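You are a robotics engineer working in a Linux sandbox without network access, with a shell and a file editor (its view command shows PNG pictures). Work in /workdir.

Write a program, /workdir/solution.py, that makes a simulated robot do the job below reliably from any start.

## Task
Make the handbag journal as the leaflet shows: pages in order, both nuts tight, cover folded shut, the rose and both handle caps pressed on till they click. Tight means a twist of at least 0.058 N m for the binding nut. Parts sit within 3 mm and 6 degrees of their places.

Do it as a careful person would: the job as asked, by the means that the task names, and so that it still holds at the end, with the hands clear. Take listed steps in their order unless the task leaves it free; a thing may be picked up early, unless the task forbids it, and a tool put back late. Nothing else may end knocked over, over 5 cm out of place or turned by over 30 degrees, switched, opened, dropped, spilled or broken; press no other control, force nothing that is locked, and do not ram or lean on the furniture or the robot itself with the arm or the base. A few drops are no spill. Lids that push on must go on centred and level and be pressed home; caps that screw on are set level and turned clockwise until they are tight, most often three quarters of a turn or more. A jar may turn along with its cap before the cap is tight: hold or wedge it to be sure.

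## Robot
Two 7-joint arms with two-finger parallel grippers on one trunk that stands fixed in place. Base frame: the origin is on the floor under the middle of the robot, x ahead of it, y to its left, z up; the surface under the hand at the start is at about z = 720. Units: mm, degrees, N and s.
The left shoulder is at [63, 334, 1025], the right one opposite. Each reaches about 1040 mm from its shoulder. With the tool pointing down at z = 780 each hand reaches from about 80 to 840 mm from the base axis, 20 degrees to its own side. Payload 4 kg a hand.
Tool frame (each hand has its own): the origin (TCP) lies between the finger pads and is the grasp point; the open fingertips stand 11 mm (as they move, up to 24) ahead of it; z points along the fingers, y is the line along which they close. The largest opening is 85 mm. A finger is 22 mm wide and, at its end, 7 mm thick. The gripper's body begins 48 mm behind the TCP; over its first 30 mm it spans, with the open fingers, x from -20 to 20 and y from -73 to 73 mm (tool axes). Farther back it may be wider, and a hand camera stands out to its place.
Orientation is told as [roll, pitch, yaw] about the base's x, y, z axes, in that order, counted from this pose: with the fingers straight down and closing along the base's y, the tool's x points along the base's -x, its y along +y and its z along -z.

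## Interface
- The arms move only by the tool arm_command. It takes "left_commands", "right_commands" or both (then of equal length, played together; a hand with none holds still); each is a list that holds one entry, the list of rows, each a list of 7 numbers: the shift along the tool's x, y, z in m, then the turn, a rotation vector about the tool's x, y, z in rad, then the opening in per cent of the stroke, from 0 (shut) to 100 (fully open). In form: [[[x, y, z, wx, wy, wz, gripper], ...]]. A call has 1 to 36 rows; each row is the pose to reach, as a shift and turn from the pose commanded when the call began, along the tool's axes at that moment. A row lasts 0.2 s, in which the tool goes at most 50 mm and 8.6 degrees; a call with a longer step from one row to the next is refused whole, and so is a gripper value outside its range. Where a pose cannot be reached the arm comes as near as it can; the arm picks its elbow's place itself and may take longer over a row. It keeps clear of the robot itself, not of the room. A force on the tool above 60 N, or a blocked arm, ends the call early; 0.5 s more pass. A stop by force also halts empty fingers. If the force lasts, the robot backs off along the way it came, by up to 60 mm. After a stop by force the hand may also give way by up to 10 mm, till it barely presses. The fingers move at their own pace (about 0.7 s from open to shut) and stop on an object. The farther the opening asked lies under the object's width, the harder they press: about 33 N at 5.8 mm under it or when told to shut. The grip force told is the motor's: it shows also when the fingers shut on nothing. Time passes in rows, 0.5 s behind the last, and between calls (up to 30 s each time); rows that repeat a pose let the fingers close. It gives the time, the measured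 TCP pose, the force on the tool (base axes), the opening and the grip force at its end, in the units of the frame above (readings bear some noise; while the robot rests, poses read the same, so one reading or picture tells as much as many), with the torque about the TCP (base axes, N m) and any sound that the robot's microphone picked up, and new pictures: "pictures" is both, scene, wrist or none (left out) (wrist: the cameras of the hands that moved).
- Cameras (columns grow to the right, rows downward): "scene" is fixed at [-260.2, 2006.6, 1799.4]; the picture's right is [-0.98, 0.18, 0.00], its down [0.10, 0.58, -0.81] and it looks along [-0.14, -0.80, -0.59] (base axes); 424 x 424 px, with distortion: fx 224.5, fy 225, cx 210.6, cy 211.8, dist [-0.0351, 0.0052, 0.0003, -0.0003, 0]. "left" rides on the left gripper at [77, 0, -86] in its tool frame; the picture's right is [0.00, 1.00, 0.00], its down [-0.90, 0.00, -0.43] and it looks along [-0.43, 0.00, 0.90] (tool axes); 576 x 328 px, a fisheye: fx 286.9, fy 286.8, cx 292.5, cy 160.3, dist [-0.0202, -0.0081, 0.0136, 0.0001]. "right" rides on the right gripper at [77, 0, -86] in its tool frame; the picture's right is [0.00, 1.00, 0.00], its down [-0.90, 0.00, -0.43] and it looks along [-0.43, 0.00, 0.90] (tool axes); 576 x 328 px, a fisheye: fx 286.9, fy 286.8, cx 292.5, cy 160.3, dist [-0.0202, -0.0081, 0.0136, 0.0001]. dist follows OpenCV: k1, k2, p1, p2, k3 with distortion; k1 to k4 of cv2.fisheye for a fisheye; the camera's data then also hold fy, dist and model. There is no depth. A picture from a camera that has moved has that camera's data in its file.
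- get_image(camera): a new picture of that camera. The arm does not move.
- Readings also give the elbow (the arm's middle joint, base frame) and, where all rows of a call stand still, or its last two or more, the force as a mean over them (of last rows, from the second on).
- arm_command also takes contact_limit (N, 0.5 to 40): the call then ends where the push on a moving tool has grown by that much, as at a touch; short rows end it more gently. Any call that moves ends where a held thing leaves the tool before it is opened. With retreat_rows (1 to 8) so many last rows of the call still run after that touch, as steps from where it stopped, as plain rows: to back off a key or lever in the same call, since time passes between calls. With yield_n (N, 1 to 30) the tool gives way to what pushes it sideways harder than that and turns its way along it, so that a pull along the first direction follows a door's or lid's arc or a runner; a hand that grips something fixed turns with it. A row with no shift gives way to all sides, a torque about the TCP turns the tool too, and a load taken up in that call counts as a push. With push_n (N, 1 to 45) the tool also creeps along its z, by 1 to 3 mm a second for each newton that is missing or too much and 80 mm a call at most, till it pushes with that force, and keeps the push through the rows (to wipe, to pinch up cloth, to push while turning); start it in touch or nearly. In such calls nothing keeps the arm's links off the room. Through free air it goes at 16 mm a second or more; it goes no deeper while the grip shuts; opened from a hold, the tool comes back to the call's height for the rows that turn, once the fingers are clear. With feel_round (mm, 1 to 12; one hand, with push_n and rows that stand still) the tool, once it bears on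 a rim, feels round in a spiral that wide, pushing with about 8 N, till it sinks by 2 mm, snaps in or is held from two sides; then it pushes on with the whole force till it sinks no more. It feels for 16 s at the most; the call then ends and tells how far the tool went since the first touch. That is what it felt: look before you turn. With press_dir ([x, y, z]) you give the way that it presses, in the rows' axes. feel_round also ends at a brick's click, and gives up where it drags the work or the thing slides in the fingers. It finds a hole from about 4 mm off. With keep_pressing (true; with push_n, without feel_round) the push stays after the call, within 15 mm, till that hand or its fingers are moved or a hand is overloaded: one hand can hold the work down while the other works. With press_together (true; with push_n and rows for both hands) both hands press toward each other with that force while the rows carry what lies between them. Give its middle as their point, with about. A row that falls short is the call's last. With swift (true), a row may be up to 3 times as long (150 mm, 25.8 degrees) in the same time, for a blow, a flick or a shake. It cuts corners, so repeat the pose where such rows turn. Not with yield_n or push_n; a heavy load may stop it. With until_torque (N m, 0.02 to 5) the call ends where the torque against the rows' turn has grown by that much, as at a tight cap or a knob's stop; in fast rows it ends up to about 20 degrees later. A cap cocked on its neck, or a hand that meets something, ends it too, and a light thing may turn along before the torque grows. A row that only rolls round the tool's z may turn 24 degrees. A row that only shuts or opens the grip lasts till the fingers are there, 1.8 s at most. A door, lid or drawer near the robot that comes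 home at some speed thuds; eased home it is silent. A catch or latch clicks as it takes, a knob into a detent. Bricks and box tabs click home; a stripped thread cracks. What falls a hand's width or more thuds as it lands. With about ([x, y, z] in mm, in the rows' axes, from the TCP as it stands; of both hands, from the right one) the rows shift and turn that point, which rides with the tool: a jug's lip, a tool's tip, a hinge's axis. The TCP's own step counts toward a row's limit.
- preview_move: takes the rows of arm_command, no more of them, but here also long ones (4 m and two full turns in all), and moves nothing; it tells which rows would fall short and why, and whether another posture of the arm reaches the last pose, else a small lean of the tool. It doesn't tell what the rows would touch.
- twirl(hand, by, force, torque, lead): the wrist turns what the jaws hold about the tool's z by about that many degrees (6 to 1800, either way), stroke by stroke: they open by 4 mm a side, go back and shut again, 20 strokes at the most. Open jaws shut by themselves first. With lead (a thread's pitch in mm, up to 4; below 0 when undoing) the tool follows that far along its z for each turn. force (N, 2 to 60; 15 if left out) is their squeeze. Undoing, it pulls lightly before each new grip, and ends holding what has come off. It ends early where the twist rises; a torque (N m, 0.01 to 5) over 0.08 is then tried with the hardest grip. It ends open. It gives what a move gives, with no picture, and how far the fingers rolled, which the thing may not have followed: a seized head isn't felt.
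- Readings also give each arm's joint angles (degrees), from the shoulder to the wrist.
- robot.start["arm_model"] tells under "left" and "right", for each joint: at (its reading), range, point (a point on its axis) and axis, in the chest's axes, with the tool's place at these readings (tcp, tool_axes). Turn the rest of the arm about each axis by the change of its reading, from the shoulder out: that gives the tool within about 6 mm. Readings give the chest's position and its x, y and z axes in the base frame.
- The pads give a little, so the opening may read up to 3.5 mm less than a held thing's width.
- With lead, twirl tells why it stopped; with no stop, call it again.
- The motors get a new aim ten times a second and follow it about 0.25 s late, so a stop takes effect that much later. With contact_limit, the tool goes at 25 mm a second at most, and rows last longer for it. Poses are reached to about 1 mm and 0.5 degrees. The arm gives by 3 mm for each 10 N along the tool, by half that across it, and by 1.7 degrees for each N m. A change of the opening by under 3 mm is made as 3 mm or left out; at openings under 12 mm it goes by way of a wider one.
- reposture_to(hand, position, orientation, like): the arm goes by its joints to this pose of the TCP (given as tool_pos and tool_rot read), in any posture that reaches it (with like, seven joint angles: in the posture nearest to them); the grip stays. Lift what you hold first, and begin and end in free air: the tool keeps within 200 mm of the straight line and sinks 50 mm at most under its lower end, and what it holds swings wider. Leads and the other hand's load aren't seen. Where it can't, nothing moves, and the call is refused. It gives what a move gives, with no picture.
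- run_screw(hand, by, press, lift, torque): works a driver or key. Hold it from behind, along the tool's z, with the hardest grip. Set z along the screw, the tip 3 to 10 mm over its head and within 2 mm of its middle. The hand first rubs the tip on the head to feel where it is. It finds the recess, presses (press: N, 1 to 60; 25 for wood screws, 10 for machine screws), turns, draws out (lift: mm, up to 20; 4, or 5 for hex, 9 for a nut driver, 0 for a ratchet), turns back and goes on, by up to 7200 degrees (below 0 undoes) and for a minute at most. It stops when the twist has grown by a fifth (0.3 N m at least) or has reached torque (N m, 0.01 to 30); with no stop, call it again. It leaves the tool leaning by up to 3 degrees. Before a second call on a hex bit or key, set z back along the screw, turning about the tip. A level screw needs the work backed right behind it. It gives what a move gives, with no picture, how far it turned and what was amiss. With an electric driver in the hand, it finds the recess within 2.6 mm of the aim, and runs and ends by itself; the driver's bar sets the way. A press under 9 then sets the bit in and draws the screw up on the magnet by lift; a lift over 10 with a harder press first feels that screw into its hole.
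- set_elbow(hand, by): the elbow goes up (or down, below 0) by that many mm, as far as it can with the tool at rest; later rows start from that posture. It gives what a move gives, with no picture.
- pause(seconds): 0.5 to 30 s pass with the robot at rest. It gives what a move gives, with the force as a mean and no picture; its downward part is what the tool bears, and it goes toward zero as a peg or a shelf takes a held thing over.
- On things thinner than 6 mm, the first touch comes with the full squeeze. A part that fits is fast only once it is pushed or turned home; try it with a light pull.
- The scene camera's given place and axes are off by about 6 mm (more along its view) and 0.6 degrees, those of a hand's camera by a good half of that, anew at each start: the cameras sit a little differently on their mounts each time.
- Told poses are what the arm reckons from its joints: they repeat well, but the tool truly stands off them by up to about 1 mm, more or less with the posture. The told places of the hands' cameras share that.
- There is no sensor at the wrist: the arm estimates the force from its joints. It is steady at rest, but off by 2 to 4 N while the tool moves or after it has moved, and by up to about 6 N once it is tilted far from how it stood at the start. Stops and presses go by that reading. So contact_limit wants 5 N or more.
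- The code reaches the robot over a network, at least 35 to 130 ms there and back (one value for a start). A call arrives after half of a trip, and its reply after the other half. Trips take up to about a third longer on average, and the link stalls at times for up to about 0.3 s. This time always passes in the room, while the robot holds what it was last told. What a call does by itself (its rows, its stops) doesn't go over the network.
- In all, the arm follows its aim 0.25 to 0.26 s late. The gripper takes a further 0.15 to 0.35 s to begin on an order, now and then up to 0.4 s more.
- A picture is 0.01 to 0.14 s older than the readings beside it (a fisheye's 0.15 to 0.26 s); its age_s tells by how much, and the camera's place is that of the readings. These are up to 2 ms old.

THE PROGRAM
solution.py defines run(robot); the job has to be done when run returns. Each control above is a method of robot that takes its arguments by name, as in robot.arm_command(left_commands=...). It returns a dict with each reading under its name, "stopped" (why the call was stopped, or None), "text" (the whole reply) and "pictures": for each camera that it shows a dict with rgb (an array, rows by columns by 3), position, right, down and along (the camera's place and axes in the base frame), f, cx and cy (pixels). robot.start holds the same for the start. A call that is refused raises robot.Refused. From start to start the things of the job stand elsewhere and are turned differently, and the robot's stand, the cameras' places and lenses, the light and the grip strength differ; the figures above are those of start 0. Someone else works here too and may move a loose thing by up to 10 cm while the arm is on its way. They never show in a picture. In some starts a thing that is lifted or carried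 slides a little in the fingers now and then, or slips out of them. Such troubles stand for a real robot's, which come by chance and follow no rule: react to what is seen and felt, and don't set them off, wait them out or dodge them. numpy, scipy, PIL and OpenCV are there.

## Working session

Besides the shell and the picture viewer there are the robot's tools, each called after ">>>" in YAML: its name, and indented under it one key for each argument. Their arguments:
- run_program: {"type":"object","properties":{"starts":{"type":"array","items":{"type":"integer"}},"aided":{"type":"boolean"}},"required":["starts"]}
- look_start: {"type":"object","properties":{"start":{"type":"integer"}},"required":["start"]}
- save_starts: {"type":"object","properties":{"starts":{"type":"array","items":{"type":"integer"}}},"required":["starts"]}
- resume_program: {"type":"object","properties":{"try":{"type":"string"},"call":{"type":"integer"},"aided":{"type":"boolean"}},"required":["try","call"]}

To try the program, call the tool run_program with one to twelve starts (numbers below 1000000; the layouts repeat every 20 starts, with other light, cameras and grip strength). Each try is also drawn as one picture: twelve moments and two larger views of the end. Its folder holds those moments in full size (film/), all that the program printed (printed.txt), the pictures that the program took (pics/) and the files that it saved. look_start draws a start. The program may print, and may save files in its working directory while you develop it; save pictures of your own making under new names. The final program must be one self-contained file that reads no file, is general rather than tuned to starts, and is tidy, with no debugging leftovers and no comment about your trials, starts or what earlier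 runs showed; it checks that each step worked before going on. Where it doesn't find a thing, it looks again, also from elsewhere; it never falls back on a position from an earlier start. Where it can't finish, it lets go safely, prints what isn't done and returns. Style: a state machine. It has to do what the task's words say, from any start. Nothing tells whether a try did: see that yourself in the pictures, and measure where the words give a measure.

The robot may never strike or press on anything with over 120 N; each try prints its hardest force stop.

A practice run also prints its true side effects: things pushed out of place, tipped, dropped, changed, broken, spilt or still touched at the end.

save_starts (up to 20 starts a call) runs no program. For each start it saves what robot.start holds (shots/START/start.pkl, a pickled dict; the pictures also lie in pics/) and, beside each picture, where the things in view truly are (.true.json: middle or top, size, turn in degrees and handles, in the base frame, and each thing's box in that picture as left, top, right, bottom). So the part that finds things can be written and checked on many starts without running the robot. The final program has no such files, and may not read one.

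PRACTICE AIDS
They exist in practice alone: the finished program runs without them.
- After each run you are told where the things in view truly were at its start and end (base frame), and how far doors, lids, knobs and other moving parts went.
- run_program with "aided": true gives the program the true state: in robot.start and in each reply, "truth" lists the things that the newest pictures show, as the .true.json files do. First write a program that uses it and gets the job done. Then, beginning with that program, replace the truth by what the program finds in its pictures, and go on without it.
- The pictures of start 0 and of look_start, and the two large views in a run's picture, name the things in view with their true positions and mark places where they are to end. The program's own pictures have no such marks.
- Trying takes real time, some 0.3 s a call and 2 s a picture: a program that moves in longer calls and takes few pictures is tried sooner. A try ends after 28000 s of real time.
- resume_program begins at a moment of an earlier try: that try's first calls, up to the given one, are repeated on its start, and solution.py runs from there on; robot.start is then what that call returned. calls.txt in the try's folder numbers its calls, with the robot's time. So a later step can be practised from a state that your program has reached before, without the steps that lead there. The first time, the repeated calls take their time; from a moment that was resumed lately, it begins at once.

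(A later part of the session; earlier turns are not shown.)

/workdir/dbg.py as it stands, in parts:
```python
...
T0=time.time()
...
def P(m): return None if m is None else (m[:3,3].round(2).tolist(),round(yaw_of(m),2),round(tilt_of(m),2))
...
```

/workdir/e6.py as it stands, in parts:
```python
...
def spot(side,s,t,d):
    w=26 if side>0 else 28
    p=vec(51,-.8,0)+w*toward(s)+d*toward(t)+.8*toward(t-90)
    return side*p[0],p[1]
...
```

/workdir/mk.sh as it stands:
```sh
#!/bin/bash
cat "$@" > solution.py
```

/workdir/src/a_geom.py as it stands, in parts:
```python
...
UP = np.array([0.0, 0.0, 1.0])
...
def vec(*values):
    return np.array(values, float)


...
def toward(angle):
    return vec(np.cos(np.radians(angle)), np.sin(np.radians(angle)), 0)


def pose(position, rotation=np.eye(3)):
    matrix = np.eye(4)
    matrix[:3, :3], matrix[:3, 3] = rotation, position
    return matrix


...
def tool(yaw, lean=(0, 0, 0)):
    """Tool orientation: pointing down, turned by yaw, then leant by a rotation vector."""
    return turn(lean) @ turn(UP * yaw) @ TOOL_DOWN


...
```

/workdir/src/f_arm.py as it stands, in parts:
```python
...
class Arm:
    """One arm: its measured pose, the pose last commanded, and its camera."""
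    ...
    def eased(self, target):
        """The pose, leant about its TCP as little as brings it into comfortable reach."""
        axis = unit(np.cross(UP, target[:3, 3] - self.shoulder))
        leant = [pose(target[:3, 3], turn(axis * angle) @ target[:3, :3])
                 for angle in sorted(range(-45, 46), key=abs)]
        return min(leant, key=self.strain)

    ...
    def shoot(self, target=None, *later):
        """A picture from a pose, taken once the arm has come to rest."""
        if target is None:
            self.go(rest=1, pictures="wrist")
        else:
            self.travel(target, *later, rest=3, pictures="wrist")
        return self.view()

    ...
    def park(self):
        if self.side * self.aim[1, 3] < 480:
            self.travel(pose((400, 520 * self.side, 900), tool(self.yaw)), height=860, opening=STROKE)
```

View /workdir/view/a.png

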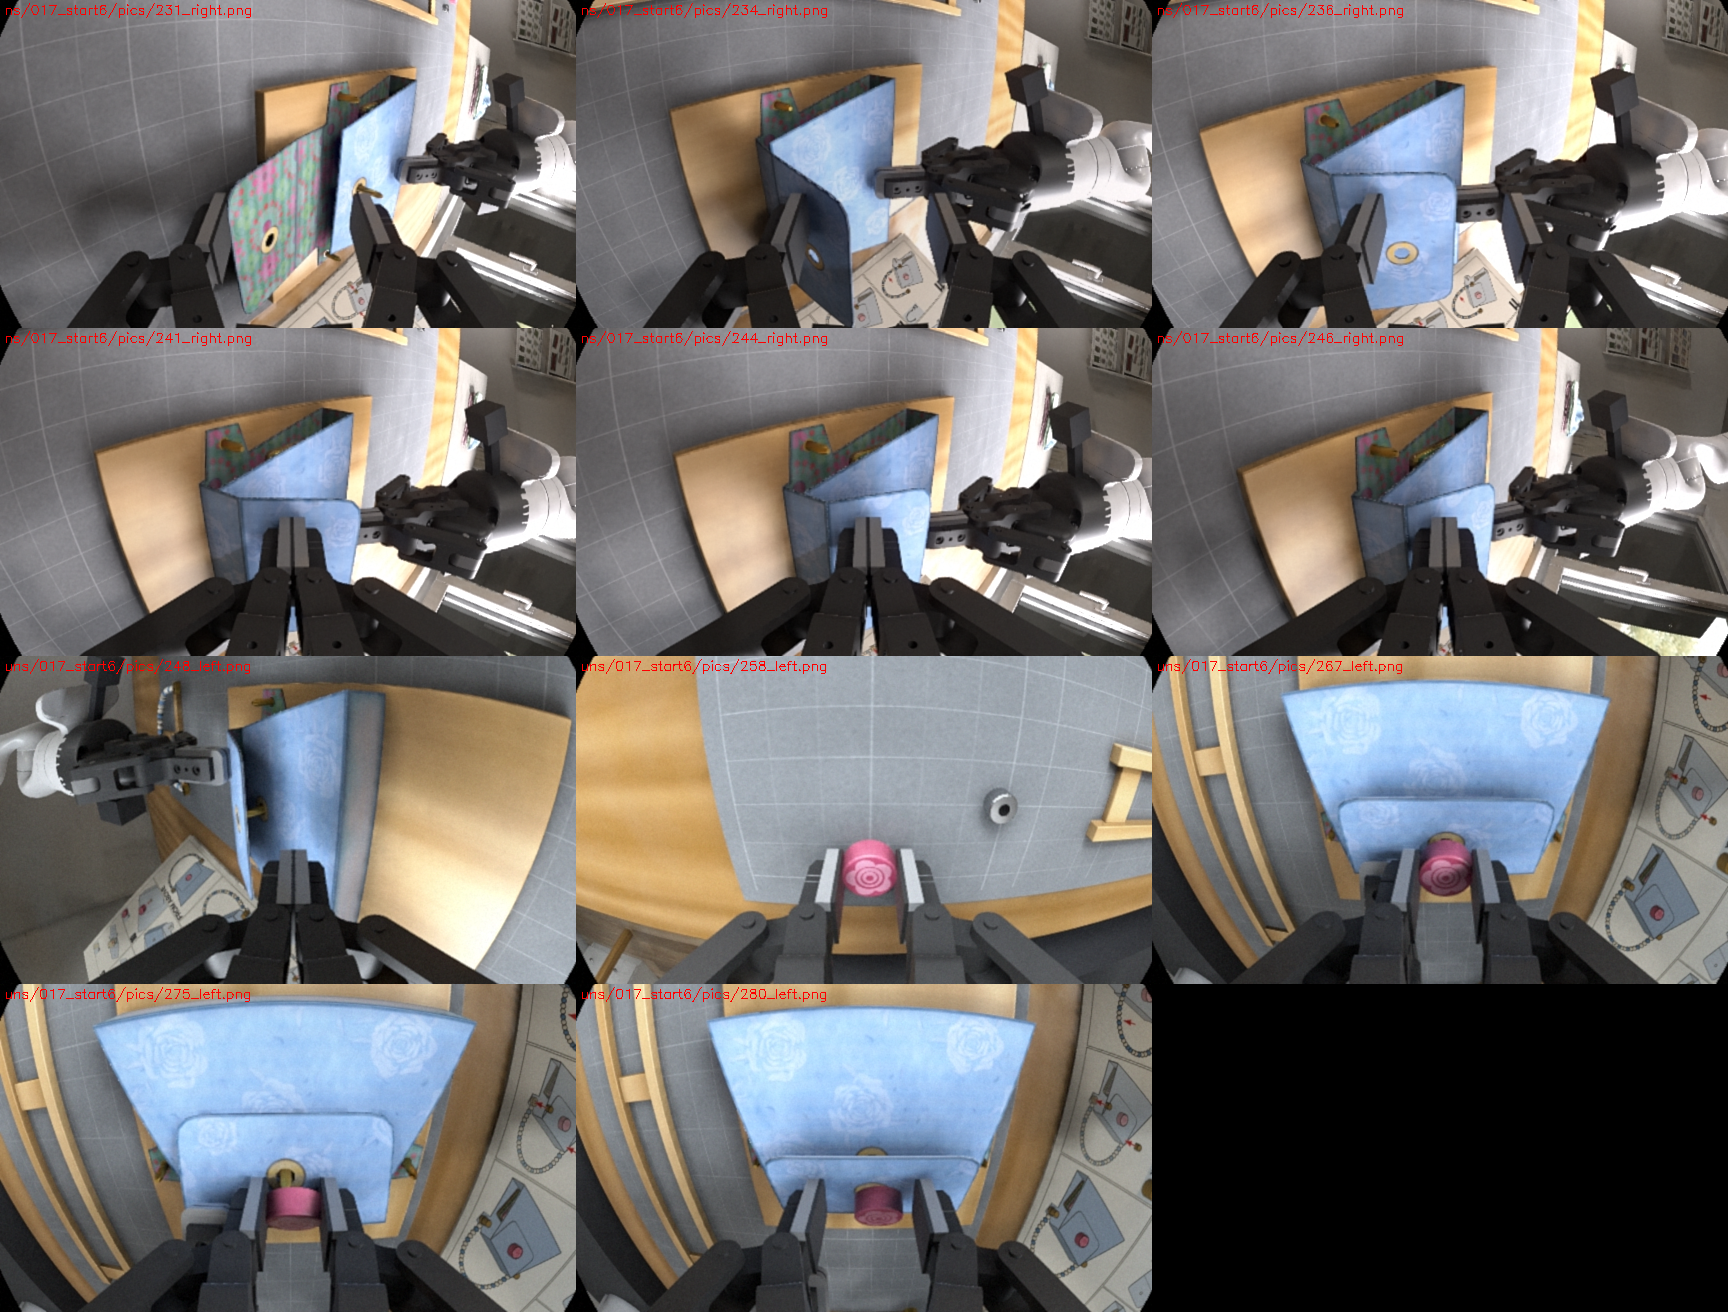

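```bash
cd /workdir
cat > e7.py <<'E'
import json
def vantage(point,h,yaw):
    return pose(point+UP*(h-86)+toward(yaw)*(77-0.2*h),tool(yaw))
def run(robot):
    L,R=Arm(robot,'left'),Arm(robot,'right')
    T={}; tags=[]
    def note(r):
        for t in r.get('truth',[]): T[(t['name'],tuple(t['centre']))]={k:v for k,v in t.items() if k!='box'}
    def snap(a,tag,p):
        try:
            a.shoot(a.eased(p)); note(a.reply); tags.append((a.name,tag))
        except Trouble as e: print(tag,e,P(p))
    def named(n): return [t for t in T.values() if t['name']==n]
    note(robot.start); R.park()
    for y in (330,60,-150): snap(L,'high',vantage(vec(450,y,726),370,0))
    b=vec(*named('pressing block')[0]['centre']); b[2]=726
    snap(L,'cover',vantage(vec(*named('journal cover')[0]['centre'][:2],735),230,0))
    for t in sorted(named('board page'),key=lambda t:t['centre'][1])[::2]: snap(L,'page',vantage(vec(*t['centre']),170,-180))
    for dx,dy,yaw in ((-150,300,-180),(-10,300,-180)): snap(L,'sweep',vantage(b+(dx,dy,0),230,yaw))
    for t in named('binding nut')+named('rose button'):
        c=vec(*t['centre']); yaw=-180 if c[0]<b[0] else -90
        snap(L,t['name'],pose(c+UP*75+toward(yaw)*65,tool(yaw))); snap(L,t['name'],pose(c+UP*32,tool(yaw)))
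    L.park()
    for dx,dy,yaw in ((-170,-320,-180),(-30,-320,-180)): snap(R,'sweep',vantage(b+(dx,dy,0),230,yaw))
    for t in named('handle cap'):
        c=vec(*t['centre']); yaw=-180
        snap(R,t['name'],pose(c+UP*75+toward(yaw)*65,tool(yaw))); snap(R,t['name'],pose(c+UP*32,tool(yaw)))
        if t['tilt']>20:
            for yaw in (-90,-270,-340): snap(R,'tipped',pose(c+UP*32,tool(yaw)))
    c=vec(*named('bead handle')[0]['centre'])
    for yaw in (-90,-270): snap(R,'handle',vantage(c,190,yaw))
    json.dump({'truth':list(T.values()),'tags':tags},open('data.json','w'))
    print('real',int(T0)%10000,int(time.time()-T0))
E
./mk.sh src/[a-f]*.py dbg.py e7.py
```

```text
(no output)
```

>>> run_program:
  starts: [0,1,10,11,13,15,16,18]
  aided: true

```text
start 0: the program crashed; ended at 27 s after 6 calls; force stops 0; side effects: none; picture: runs/018_start0/film.png
truly, at the start (base frame, mm): journal cover middle [594.0, 155.0, 753.0], turned 91.0 degrees; board page middle [430.0, 55.0, 735.0], turned -88.0 degrees; board page middle [438.0, -130.0, 735.0], turned -88.0 degrees; board page middle [423.0, 239.0, 735.0], turned -88.0 degrees; board page middle [434.0, -38.0, 735.0], turned -88.0 degrees; board page middle [427.0, 147.0, 735.0], turned -88.0 degrees; bead handle middle [603.0, -210.0, 735.0], turned -134.0 degrees; binding nut middle [355.0, 300.0, 730.0], turned 81.0 degrees; binding nut middle [587.0, 418.0, 730.0], turned 59.0 degrees; rose button middle [547.0, 356.0, 732.0], turned 138.0 degrees; handle cap middle [439.0, -237.0, 732.0], turned 16.0 degrees; handle cap middle [382.0, -252.0, 732.0], turned 133.0 degrees; page rest middle [431.0, 51.0, 730.0], turned -88.0 degrees; project board middle [525.0, 58.0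, 723.0], turned -88.0 degrees; journal cover front panel middle [597.0, 32.0, 735.0], turned to -0.0 degrees (shut 90.0, open 0.0); handle rest middle [588.0, -255.0, 730.0], turned -88.0 degrees
truly, at the end (base frame, mm): journal cover middle [594.0, 155.0, 753.0], turned 91.0 degrees; board page middle [430.0, 55.0, 735.0], turned -88.0 degrees; board page middle [438.0, -130.0, 735.0], turned -88.0 degrees; board page middle [423.0, 239.0, 735.0], turned -88.0 degrees; board page middle [434.0, -38.0, 735.0], turned -88.0 degrees; board page middle [427.0, 147.0, 735.0], turned -88.0 degrees; bead handle middle [603.0, -210.0, 735.0], turned -134.0 degrees; binding nut middle [355.0, 300.0, 730.0], turned 81.0 degrees; binding nut middle [587.0, 418.0, 730.0], turned 59.0 degrees; rose button middle [547.0, 356.0, 732.0], turned 138.0 degrees; handle cap middle [439.0, -237.0, 732.0], turned 16.0 degrees; handle cap middle [382.0, -252.0, 732.0], turned 133.0 degrees; handle rest middle [588.0, -255.0, 730.0], turned -88.0 degrees; page rest middle [431.0, 51.0, 730.0], turned -88.0 degrees; journal cover front panel middle [597.0, 32.0, 735.0], turned to -0.0 degrees (shut 90.0, open 0.0); project board middle [525.0, 58.0, 723.0], turned -88.0 degrees
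truly, parts that move: journal cover front panel turns from 90 (shut) to 0 (open) degrees: -0 at the start, -0 to -0 on the way, -0 at the end; journal cover flap turns from 90 (shut) to 0 (open) degrees: -0 at the start, -0 to -0 on the way, -0 at the end; journal cover top strip turns from 90 (shut) to 0 (open) degrees: -0.1 at the start, -0.1 to -0.1 on the way, -0.1 at the end; journal cover spine turns from 90 (shut) to 0 (open) degrees: -0 at the start, -0 to -0 on the way, -0 at the end
Traceback (most recent call last):
  File "solution.py", line 696, in run
    b=vec(*named('pressing block')[0]['centre']); b[2]=726
           ~~~~~~~~~~~~~~~~~~~~~~~^^^
IndexError: list index out of range

start 1: the program ran to its end; ended at 107 s after 37 calls; force stops 0; side effects: none; picture: runs/018_start1/film.png
truly, at the start (base frame, mm): journal cover middle [593.0, 351.0, 749.0], turned 80.0 degrees; board page middle [437.0, 194.0, 735.0], turned -90.0 degrees; board page middle [436.0, 9.0, 735.0], turned -90.0 degrees; board page middle [438.0, 379.0, 735.0], turned -90.0 degrees; board page middle [437.0, 102.0, 735.0], turned -90.0 degrees; board page middle [438.0, 287.0, 735.0], turned -90.0 degrees; bead handle middle [580.0, -165.0, 733.0], turned -59.0 degrees; binding nut middle [525.0, 475.0, 730.0], turned 47.0 degrees; binding nut middle [658.0, 515.0, 730.0], turned 75.0 degrees; rose button middle [379.0, 491.0, 732.0], turned 118.0 degrees; handle cap middle [527.0, 15.0, 732.0], turned 103.0 degrees; handle cap middle [407.0, -104.0, 732.0], turned 50.0 degrees; page rest middle [437.0, 190.0, 730.0], turned -90.0 degrees; handle rest middle [581.0, -123.0, 730.0], turned -90.0 degrees; journal cover flap middle [612.0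, 454.0, 727.0], turned to 1.3 degrees (shut 90.0, open 0.0); project board middle [532.0, 194.0, 723.0], turned -90.0 degrees
truly, at the end (base frame, mm): journal cover middle [593.0, 351.0, 749.0], turned 80.0 degrees; board page middle [437.0, 194.0, 735.0], turned -90.0 degrees; board page middle [436.0, 9.0, 735.0], turned -90.0 degrees; board page middle [438.0, 379.0, 735.0], turned -90.0 degrees; board page middle [437.0, 102.0, 735.0], turned -90.0 degrees; board page middle [438.0, 287.0, 735.0], turned -90.0 degrees; bead handle middle [580.0, -165.0, 733.0], turned -59.0 degrees; binding nut middle [525.0, 475.0, 730.0], turned 47.0 degrees; rose button middle [379.0, 491.0, 732.0], turned 118.0 degrees; handle cap middle [527.0, 15.0, 732.0], turned 103.0 degrees; handle cap middle [407.0, -104.0, 732.0], turned 50.0 degrees; handle rest middle [581.0, -123.0, 730.0], turned -90.0 degrees; journal cover flap middle [612.0, 454.0, 727.0], turned to 1.3 degrees (shut 90.0, open 0.0); journal cover top strip middle [604.0, 413.0, 728.0], turned to 2.7 degrees (shut 90.0, open 0.0); page rest middle [437.0, 190.0, 730.0], turned -90.0 degrees; handbag journal leaflet middle [858.0, 37.0, 853.0], turned -98.0 degrees
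truly, parts that move: journal cover flap turns from 90 (shut) to 0 (open) degrees: 1.3 at the start, 1.3 to 1.3 on the way, 1.3 at the end; journal cover top strip turns from 90 (shut) to 0 (open) degrees: 2.7 at the start, 2.7 to 2.7 on the way, 2.7 at the end; journal cover spine turns from 90 (shut) to 0 (open) degrees: -0.9 at the start, -0.9 to -0.9 on the way, -0.9 at the end; journal cover front panel turns from 90 (shut) to 0 (open) degrees: -0.4 at the start, -0.4 to -0.4 on the way, -0.4 at the end
real 2432 73

start 10: the program ran to its end; ended at 90 s after 33 calls; force stops 0; side effects: none; picture: runs/018_start10/film.png
truly, at the start (base frame, mm): journal cover middle [517.0, 242.0, 751.0], turned -88.0 degrees; board page middle [334.0, -8.0, 735.0], turned -90.0 degrees; board page middle [335.0, -193.0, 735.0], turned -90.0 degrees; board page middle [333.0, 177.0, 735.0], turned -90.0 degrees; board page middle [334.0, -100.0, 735.0], turned -90.0 degrees; board page middle [333.0, 85.0, 735.0], turned -90.0 degrees; bead handle middle [513.0, -268.0, 735.0], turned 117.0 degrees; binding nut middle [337.0, 349.0, 730.0], turned -21.0 degrees; rose button middle [347.0, 306.0, 732.0], turned -14.0 degrees; handle cap middle [272.0, -325.0, 732.0], turned 144.0 degrees; handle cap middle [315.0, -259.0, 732.0], turned 119.0 degrees; journal cover front panel middle [512.0, 365.0, 733.0], turned to -0.2 degrees (shut 90.0, open 0.0); journal cover spine middle [513.0, 306.0, 733.0], turned to -0.2 degrees (shut 90.0, open 0.0); pressing block middle [499.0, -11.0, 730.0], turned -90.0 degrees; project board middle [429.0, -7.0, 723.0], turned -90.0 degrees; page rest middle [334.0, -12.0, 730.0], turned -90.0 degrees
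truly, at the end (base frame, mm): journal cover middle [517.0, 242.0, 751.0], turned -88.0 degrees; board page middle [334.0, -8.0, 735.0], turned -90.0 degrees; board page middle [335.0, -193.0, 735.0], turned -90.0 degrees; board page middle [333.0, 177.0, 735.0], turned -90.0 degrees; board page middle [334.0, -100.0, 735.0], turned -90.0 degrees; board page middle [333.0, 85.0, 735.0], turned -90.0 degrees; bead handle middle [513.0, -268.0, 735.0], turned 117.0 degrees; binding nut middle [337.0, 349.0, 730.0], turned -21.0 degrees; rose button middle [347.0, 306.0, 732.0], turned -14.0 degrees; handle cap middle [272.0, -325.0, 732.0], turned 144.0 degrees; handle cap middle [315.0, -259.0, 732.0], turned 119.0 degrees; handle rest middle [481.0, -323.0, 730.0], turned -90.0 degrees; pressing block middle [499.0, -11.0, 730.0], turned -90.0 degrees; journal cover front panel middle [512.0, 365.0, 733.0], turned to -0.2 degrees (shut 90.0, open 0.0); project board middle [429.0, -7.0, 723.0], turned -90.0 degrees; handbag journal leaflet middle [747.0, -84.0, 853.0], turned -92.0 degrees
truly, parts that move: journal cover front panel turns from 90 (shut) to 0 (open) degrees: -0.2 at the start, -0.2 to -0.2 on the way, -0.2 at the end; journal cover spine turns from 90 (shut) to 0 (open) degrees: -0.2 at the start, -0.2 to -0.2 on the way, -0.2 at the end; journal cover top strip turns from 90 (shut) to 0 (open) degrees: -0.1 at the start, -0.1 to -0.1 on the way, -0.1 at the end; journal cover flap turns from 90 (shut) to 0 (open) degrees: -0 at the start, -0 to -0 on the way, -0 at the end
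real 2445 56

start 11: the program ran to its end; ended at 112 s after 43 calls; force stops 0; side effects: none; picture: runs/018_start11/film.png
truly, at the start (base frame, mm): journal cover middle [552.0, 64.0, 749.0], turned 71.0 degrees; board page middle [386.0, -105.0, 735.0], turned -88.0 degrees; board page middle [392.0, -290.0, 735.0], turned -88.0 degrees; board page middle [381.0, 80.0, 735.0], turned -88.0 degrees; board page middle [389.0, -197.0, 735.0], turned -88.0 degrees; board page middle [384.0, -12.0, 735.0], turned -88.0 degrees; bead handle middle [545.0, -259.0, 736.0], turned 145.0 degrees; binding nut middle [478.0, 222.0, 730.0], turned 143.0 degrees; binding nut middle [592.0, 230.0, 730.0], turned -149.0 degrees; rose button middle [377.0, 251.0, 732.0], turned 136.0 degrees; handle cap middle [357.0, -437.0, 732.0], turned -165.0 degrees; handle cap middle [314.0, -392.0, 726.0], turned -94.0 degrees; pressing block middle [551.0, -104.0, 730.0], turned -88.0 degrees; journal cover front panel middle [511.0, -53.0, 738.0], turned to -0.5 degrees (shut 90.0, open 0.0); project board middle [481.0, -102.0, 723.0], turned -88.0 degrees; journal cover spine middle [531.0, 3.0, 735.0], turned to 0.0 degrees (shut 90.0, open 0.0)
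truly, at the end (base frame, mm): journal cover middle [552.0, 64.0, 749.0], turned 71.0 degrees; board page middle [386.0, -105.0, 735.0], turned -88.0 degrees; board page middle [392.0, -290.0, 735.0], turned -88.0 degrees; board page middle [381.0, 80.0, 735.0], turned -88.0 degrees; board page middle [389.0, -197.0, 735.0], turned -88.0 degrees; board page middle [384.0, -12.0, 735.0], turned -88.0 degrees; bead handle middle [545.0, -259.0, 736.0], turned 145.0 degrees; binding nut middle [478.0, 222.0, 730.0], turned 143.0 degrees; rose button middle [377.0, 251.0, 732.0], turned 136.0 degrees; handle cap middle [357.0, -437.0, 732.0], turned -165.0 degrees; handle cap middle [314.0, -392.0, 726.0], turned -94.0 degrees; pressing block middle [551.0, -104.0, 730.0], turned -88.0 degrees; project board middle [481.0, -102.0, 723.0], turned -88.0 degrees; journal cover front panel middle [511.0, -53.0, 738.0], turned to -0.5 degrees (shut 90.0, open 0.0); handle rest middle [540.0, -417.0, 730.0], turned -88.0 degrees; page rest middle [387.0, -109.0, 730.0], turned -88.0 degrees
truly, parts that move: journal cover front panel turns from 90 (shut) to 0 (open) degrees: -0.5 at the start, -0.5 to -0.5 on the way, -0.5 at the end; journal cover spine turns from 90 (shut) to 0 (open) degrees: 0 at the start, 0 to 0 on the way, 0 at the end; journal cover flap turns from 90 (shut) to 0 (open) degrees: 1.3 at the start, 1.3 to 1.3 on the way, 1.3 at the end; journal cover top strip turns from 90 (shut) to 0 (open) degrees: 2.8 at the start, 2.8 to 2.8 on the way, 2.8 at the end
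real 2432 71

start 13: the program ran to its end; ended at 97 s after 37 calls; force stops 0; side effects: none; picture: runs/018_start13/film.png
truly, at the start (base frame, mm): journal cover middle [501.0, 95.0, 753.0], turned -88.0 degrees; board page middle [335.0, 111.0, 735.0], turned -88.0 degrees; board page middle [341.0, -74.0, 735.0], turned -88.0 degrees; board page middle [330.0, 295.0, 735.0], turned -88.0 degrees; board page middle [338.0, 18.0, 735.0], turned -88.0 degrees; board page middle [332.0, 203.0, 735.0], turned -88.0 degrees; bead handle middle [513.0, -286.0, 733.0], turned 55.0 degrees; binding nut middle [282.0, 381.0, 730.0], turned -58.0 degrees; binding nut middle [505.0, 471.0, 730.0], turned 74.0 degrees; rose button middle [312.0, 462.0, 732.0], turned -98.0 degrees; handle cap middle [289.0, -234.0, 732.0], turned 86.0 degrees; handle cap middle [320.0, -278.0, 732.0], turned 34.0 degrees; page rest middle [335.0, 107.0, 730.0], turned -88.0 degrees; journal cover flap middle [504.0, -12.0, 735.0], turned to -0.0 degrees (shut 90.0, open 0.0); journal cover top strip middle [503.0, 30.0, 735.0], turned to -0.0 degrees (shut 90.0, open 0.0); project board middle [430.0, 113.0, 723.0], turned -88.0 degrees
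truly, at the end (base frame, mm): journal cover middle [501.0, 95.0, 753.0], turned -88.0 degrees; board page middle [335.0, 111.0, 735.0], turned -88.0 degrees; board page middle [341.0, -74.0, 735.0], turned -88.0 degrees; board page middle [330.0, 295.0, 735.0], turned -88.0 degrees; board page middle [338.0, 18.0, 735.0], turned -88.0 degrees; board page middle [332.0, 203.0, 735.0], turned -88.0 degrees; bead handle middle [513.0, -286.0, 733.0], turned 55.0 degrees; binding nut middle [282.0, 381.0, 730.0], turned -58.0 degrees; rose button middle [312.0, 462.0, 732.0], turned -98.0 degrees; handle cap middle [289.0, -234.0, 732.0], turned 86.0 degrees; handle cap middle [320.0, -278.0, 732.0], turned 34.0 degrees; handle rest middle [490.0, -201.0, 730.0], turned -88.0 degrees; journal cover flap middle [504.0, -12.0, 735.0], turned to -0.0 degrees (shut 90.0, open 0.0); journal cover top strip middle [503.0, 30.0, 735.0], turned to -0.0 degrees (shut 90.0, open 0.0); handbag journal leaflet middle [726.0, 45.0, 853.0], turned -88.0 degrees; journal cover front panel middle [497.0, 218.0, 735.0], turned to -0.0 degrees (shut 90.0, open 0.0)
truly, parts that move: journal cover flap turns from 90 (shut) to 0 (open) degrees: -0 at the start, -0 to -0 on the way, -0 at the end; journal cover top strip turns from 90 (shut) to 0 (open) degrees: -0 at the start, -0 to -0 on the way, -0 at the end; journal cover front panel turns from 90 (shut) to 0 (open) degrees: -0 at the start, -0 to -0 on the way, -0 at the end; journal cover spine turns from 90 (shut) to 0 (open) degrees: 0 at the start, 0 to 0 on the way, 0 at the end
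real 2445 61

start 15: the program ran to its end; ended at 89 s after 36 calls; force stops 0; side effects: none; picture: runs/018_start15/film.png
truly, at the start (base frame, mm): journal cover middle [510.0, 227.0, 746.0], turned 85.0 degrees; board page middle [328.0, -2.0, 735.0], turned -90.0 degrees; board page middle [329.0, -187.0, 735.0], turned -90.0 degrees; board page middle [326.0, 183.0, 735.0], turned -90.0 degrees; board page middle [329.0, -95.0, 735.0], turned -90.0 degrees; board page middle [327.0, 90.0, 735.0], turned -90.0 degrees; bead handle middle [564.0, -372.0, 729.0], turned -155.0 degrees; binding nut middle [356.0, 368.0, 730.0], turned 58.0 degrees; rose button middle [359.0, 297.0, 732.0], turned -90.0 degrees; handle cap middle [411.0, -419.0, 726.0], turned 102.0 degrees; handle cap middle [296.0, -322.0, 732.0], turned -172.0 degrees; journal cover flap middle [520.0, 333.0, 734.0], turned to 2.4 degrees (shut 90.0, open 0.0); handbag journal leaflet middle [731.0, -8.0, 853.0], turned -91.0 degrees; pressing block middle [493.0, -5.0, 730.0], turned -90.0 degrees; journal cover top strip middle [516.0, 291.0, 729.0], turned to 5.5 degrees (shut 90.0, open 0.0); project board middle [423.0, -1.0, 723.0], turned -90.0 degrees
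truly, at the end (base frame, mm): journal cover middle [510.0, 227.0, 746.0], turned 85.0 degrees; board page middle [328.0, -2.0, 735.0], turned -90.0 degrees; board page middle [329.0, -187.0, 735.0], turned -90.0 degrees; board page middle [326.0, 183.0, 735.0], turned -90.0 degrees; board page middle [329.0, -95.0, 735.0], turned -90.0 degrees; board page middle [327.0, 90.0, 735.0], turned -90.0 degrees; bead handle middle [564.0, -372.0, 729.0], turned -155.0 degrees; binding nut middle [356.0, 368.0, 730.0], turned 58.0 degrees; binding nut middle [522.0, 342.0, 730.0], turned -29.0 degrees; rose button middle [359.0, 297.0, 732.0], turned -90.0 degrees; handle cap middle [411.0, -419.0, 726.0], turned 102.0 degrees; handle cap middle [296.0, -322.0, 732.0], turned -172.0 degrees; handle rest middle [475.0, -317.0, 730.0], turned -90.0 degrees; journal cover flap middle [520.0, 333.0, 734.0], turned to 2.4 degrees (shut 90.0, open 0.0); journal cover top strip middle [516.0, 291.0, 729.0], turned to 5.5 degrees (shut 90.0, open 0.0); pressing block middle [493.0, -5.0, 730.0], turned -90.0 degrees
truly, parts that move: journal cover flap turns from 90 (shut) to 0 (open) degrees: 2.4 at the start, 2.4 to 2.4 on the way, 2.4 at the end; journal cover top strip turns from 90 (shut) to 0 (open) degrees: 5.5 at the start, 5.5 to 5.5 on the way, 5.5 at the end; journal cover spine turns from 90 (shut) to 0 (open) degrees: 4.5 at the start, 4.5 to 4.5 on the way, 4.5 at the end; journal cover front panel turns from 90 (shut) to 0 (open) degrees: 2.6 at the start, 2.6 to 2.6 on the way, 2.6 at the end
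real 2447 58

start 16: the program ran to its end; ended at 102 s after 38 calls; force stops 0; side effects: none; picture: runs/018_start16/film.png
truly, at the start (base frame, mm): journal cover middle [601.0, 44.0, 753.0], turned -88.0 degrees; board page middle [435.0, 60.0, 735.0], turned -88.0 degrees; board page middle [442.0, -125.0, 735.0], turned -88.0 degrees; board page middle [429.0, 245.0, 735.0], turned -88.0 degrees; board page middle [439.0, -33.0, 735.0], turned -88.0 degrees; board page middle [432.0, 152.0, 735.0], turned -88.0 degrees; bead handle middle [672.0, -263.0, 733.0], turned 130.0 degrees; binding nut middle [350.0, 351.0, 727.0], turned 85.0 degrees; binding nut middle [591.0, 284.0, 730.0], turned -130.0 degrees; rose button middle [414.0, 415.0, 732.0], turned -163.0 degrees; handle cap middle [516.0, -88.0, 732.0], turned -79.0 degrees; handle cap middle [384.0, -270.0, 732.0], turned 47.0 degrees; journal cover front panel middle [597.0, 167.0, 735.0], turned to -0.0 degrees (shut 90.0, open 0.0); journal cover spine middle [599.0, 108.0, 735.0], turned to 0.0 degrees (shut 90.0, open 0.0); page rest middle [436.0, 56.0, 730.0], turned -88.0 degrees; project board middle [530.0, 63.0, 723.0], turned -88.0 degrees
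truly, at the end (base frame, mm): journal cover middle [601.0, 44.0, 753.0], turned -88.0 degrees; board page middle [435.0, 60.0, 735.0], turned -88.0 degrees; board page middle [442.0, -125.0, 735.0], turned -88.0 degrees; board page middle [429.0, 245.0, 735.0], turned -88.0 degrees; board page middle [439.0, -33.0, 735.0], turned -88.0 degrees; board page middle [432.0, 152.0, 735.0], turned -88.0 degrees; bead handle middle [672.0, -263.0, 733.0], turned 130.0 degrees; binding nut middle [350.0, 351.0, 727.0], turned 85.0 degrees; binding nut middle [591.0, 284.0, 730.0], turned -130.0 degrees; rose button middle [414.0, 415.0, 732.0], turned -163.0 degrees; handle cap middle [384.0, -270.0, 732.0], turned 47.0 degrees; handle rest middle [591.0, -251.0, 730.0], turned -88.0 degrees; journal cover flap middle [605.0, -63.0, 735.0], turned to -0.0 degrees (shut 90.0, open 0.0); journal cover top strip middle [603.0, -21.0, 735.0], turned to -0.0 degrees (shut 90.0, open 0.0); pressing block middle [601.0, 61.0, 730.0], turned -88.0 degrees; project board middle [530.0, 63.0, 723.0], turned -88.0 degrees
truly, parts that move: journal cover front panel turns from 90 (shut) to 0 (open) degrees: -0 at the start, -0 to -0 on the way, -0 at the end; journal cover spine turns from 90 (shut) to 0 (open) degrees: 0 at the start, 0 to 0 on the way, 0 at the end; journal cover top strip turns from 90 (shut) to 0 (open) degrees: -0 at the start, -0 to -0 on the way, -0 at the end; journal cover flap turns from 90 (shut) to 0 (open) degrees: -0 at the start, -0 to -0 on the way, -0 at the end
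high the left arm stopped: out of reach ([453.0, -150.0, 1010.0], 180.0, 180.0)
cover the left arm stopped: out of reach ([632.0, 44.0, 879.0], 180.0, 180.0)
page the left arm stopped: out of reach ([399.0, -125.0, 819.0], 0.0, 180.0)
real 2432 64

start 18: the program ran to its end; ended at 121 s after 44 calls; force stops 0; side effects: none; picture: runs/018_start18/film.png
truly, at the start (base frame, mm): journal cover middle [635.0, 137.0, 753.0], turned 108.0 degrees; board page middle [480.0, 30.0, 735.0], turned -90.0 degrees; board page middle [480.0, -155.0, 735.0], turned -90.0 degrees; board page middle [480.0, 215.0, 735.0], turned -90.0 degrees; board page middle [480.0, -63.0, 735.0], turned -90.0 degrees; board page middle [480.0, 122.0, 735.0], turned -90.0 degrees; bead handle middle [667.0, -220.0, 735.0], turned 136.0 degrees; binding nut middle [611.0, 369.0, 730.0], turned 34.0 degrees; binding nut middle [695.0, 314.0, 730.0], turned -58.0 degrees; rose button middle [515.0, 373.0, 732.0], turned -138.0 degrees; handle cap middle [540.0, -217.0, 732.0], turned 176.0 degrees; handle cap middle [513.0, -370.0, 726.0], turned -175.0 degrees; journal cover flap middle [602.0, 239.0, 734.0], turned to -0.0 degrees (shut 90.0, open 0.0); journal cover top strip middle [615.0, 199.0, 735.0], turned to -0.1 degrees (shut 90.0, open 0.0); page rest middle [480.0, 26.0, 730.0], turned -90.0 degrees; handle rest middle [625.0, -286.0, 730.0], turned -90.0 degrees
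truly, at the end (base frame, mm): journal cover middle [635.0, 137.0, 753.0], turned 108.0 degrees; board page middle [480.0, 30.0, 735.0], turned -90.0 degrees; board page middle [480.0, -155.0, 735.0], turned -90.0 degrees; board page middle [480.0, 215.0, 735.0], turned -90.0 degrees; board page middle [480.0, -63.0, 735.0], turned -90.0 degrees; board page middle [480.0, 122.0, 735.0], turned -90.0 degrees; bead handle middle [667.0, -220.0, 735.0], turned 136.0 degrees; binding nut middle [611.0, 369.0, 730.0], turned 34.0 degrees; binding nut middle [695.0, 314.0, 730.0], turned -58.0 degrees; rose button middle [515.0, 373.0, 732.0], turned -138.0 degrees; handle cap middle [540.0, -217.0, 732.0], turned 176.0 degrees; handle cap middle [526.0, -424.0, 726.0], turned -175.0 degrees; handle rest middle [625.0, -286.0, 730.0], turned -90.0 degrees; journal cover front panel middle [673.0, 20.0, 735.0], turned to -0.0 degrees (shut 90.0, open 0.0); handbag journal leaflet middle [883.0, -86.0, 853.0], turned -90.0 degrees; pressing block middle [645.0, 26.0, 730.0], turned -90.0 degrees
truly, parts that move: journal cover flap turns from 90 (shut) to 0 (open) degrees: -0 at the start, -0 to -0 on the way, -0 at the end; journal cover top strip turns from 90 (shut) to 0 (open) degrees: -0.1 at the start, -0.1 to -0.1 on the way, -0.1 at the end; journal cover spine turns from 90 (shut) to 0 (open) degrees: -0.1 at the start, -0.1 to -0.1 on the way, -0.1 at the end; journal cover front panel turns from 90 (shut) to 0 (open) degrees: -0 at the start, -0 to -0 on the way, -0 at the end
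real 2447 72
```

```bash
cd /workdir; ls runs | tail -9
```

```text
017_start6
018_start0
018_start1
018_start10
018_start11
018_start13
018_start15
018_start16
018_start18
```

```bash
cd /workdir; ls; wc -l src/*.py *.py; cat mk.sh
```

```text
ba.py
base.py
cal6.npy
cal6_0.npy
cal6_1.npy
cam.py
cover_ortho.png
dbg.py
dev.py
e1.py
e2.py
e3.py
e4.py
e5.py
e6.py
e7.py
m1.py
m2.py
m3.py
mk.sh
mont.py
pics
runs
shots
solution.py
src
start0
t1.py
tab.py
view
  132 src/a_geom.py
   31 src/b_kit.py
  113 src/c_view.py
   98 src/d_cover.py
  119 src/e1_edges.py
  162 src/f_arm.py
   49 ba.py
   43 base.py
   26 cam.py
   25 dbg.py
   21 dev.py
   42 e1.py
   16 e2.py
    6 e3.py
   21 e4.py
   20 e5.py
   36 e6.py
   33 e7.py
   22 m1.py
   24 m2.py
   21 m3.py
   16 mont.py
  713 solution.py
   12 t1.py
   15 tab.py
 1816 total
#!/bin/bash
cat "$@" > solution.py
```

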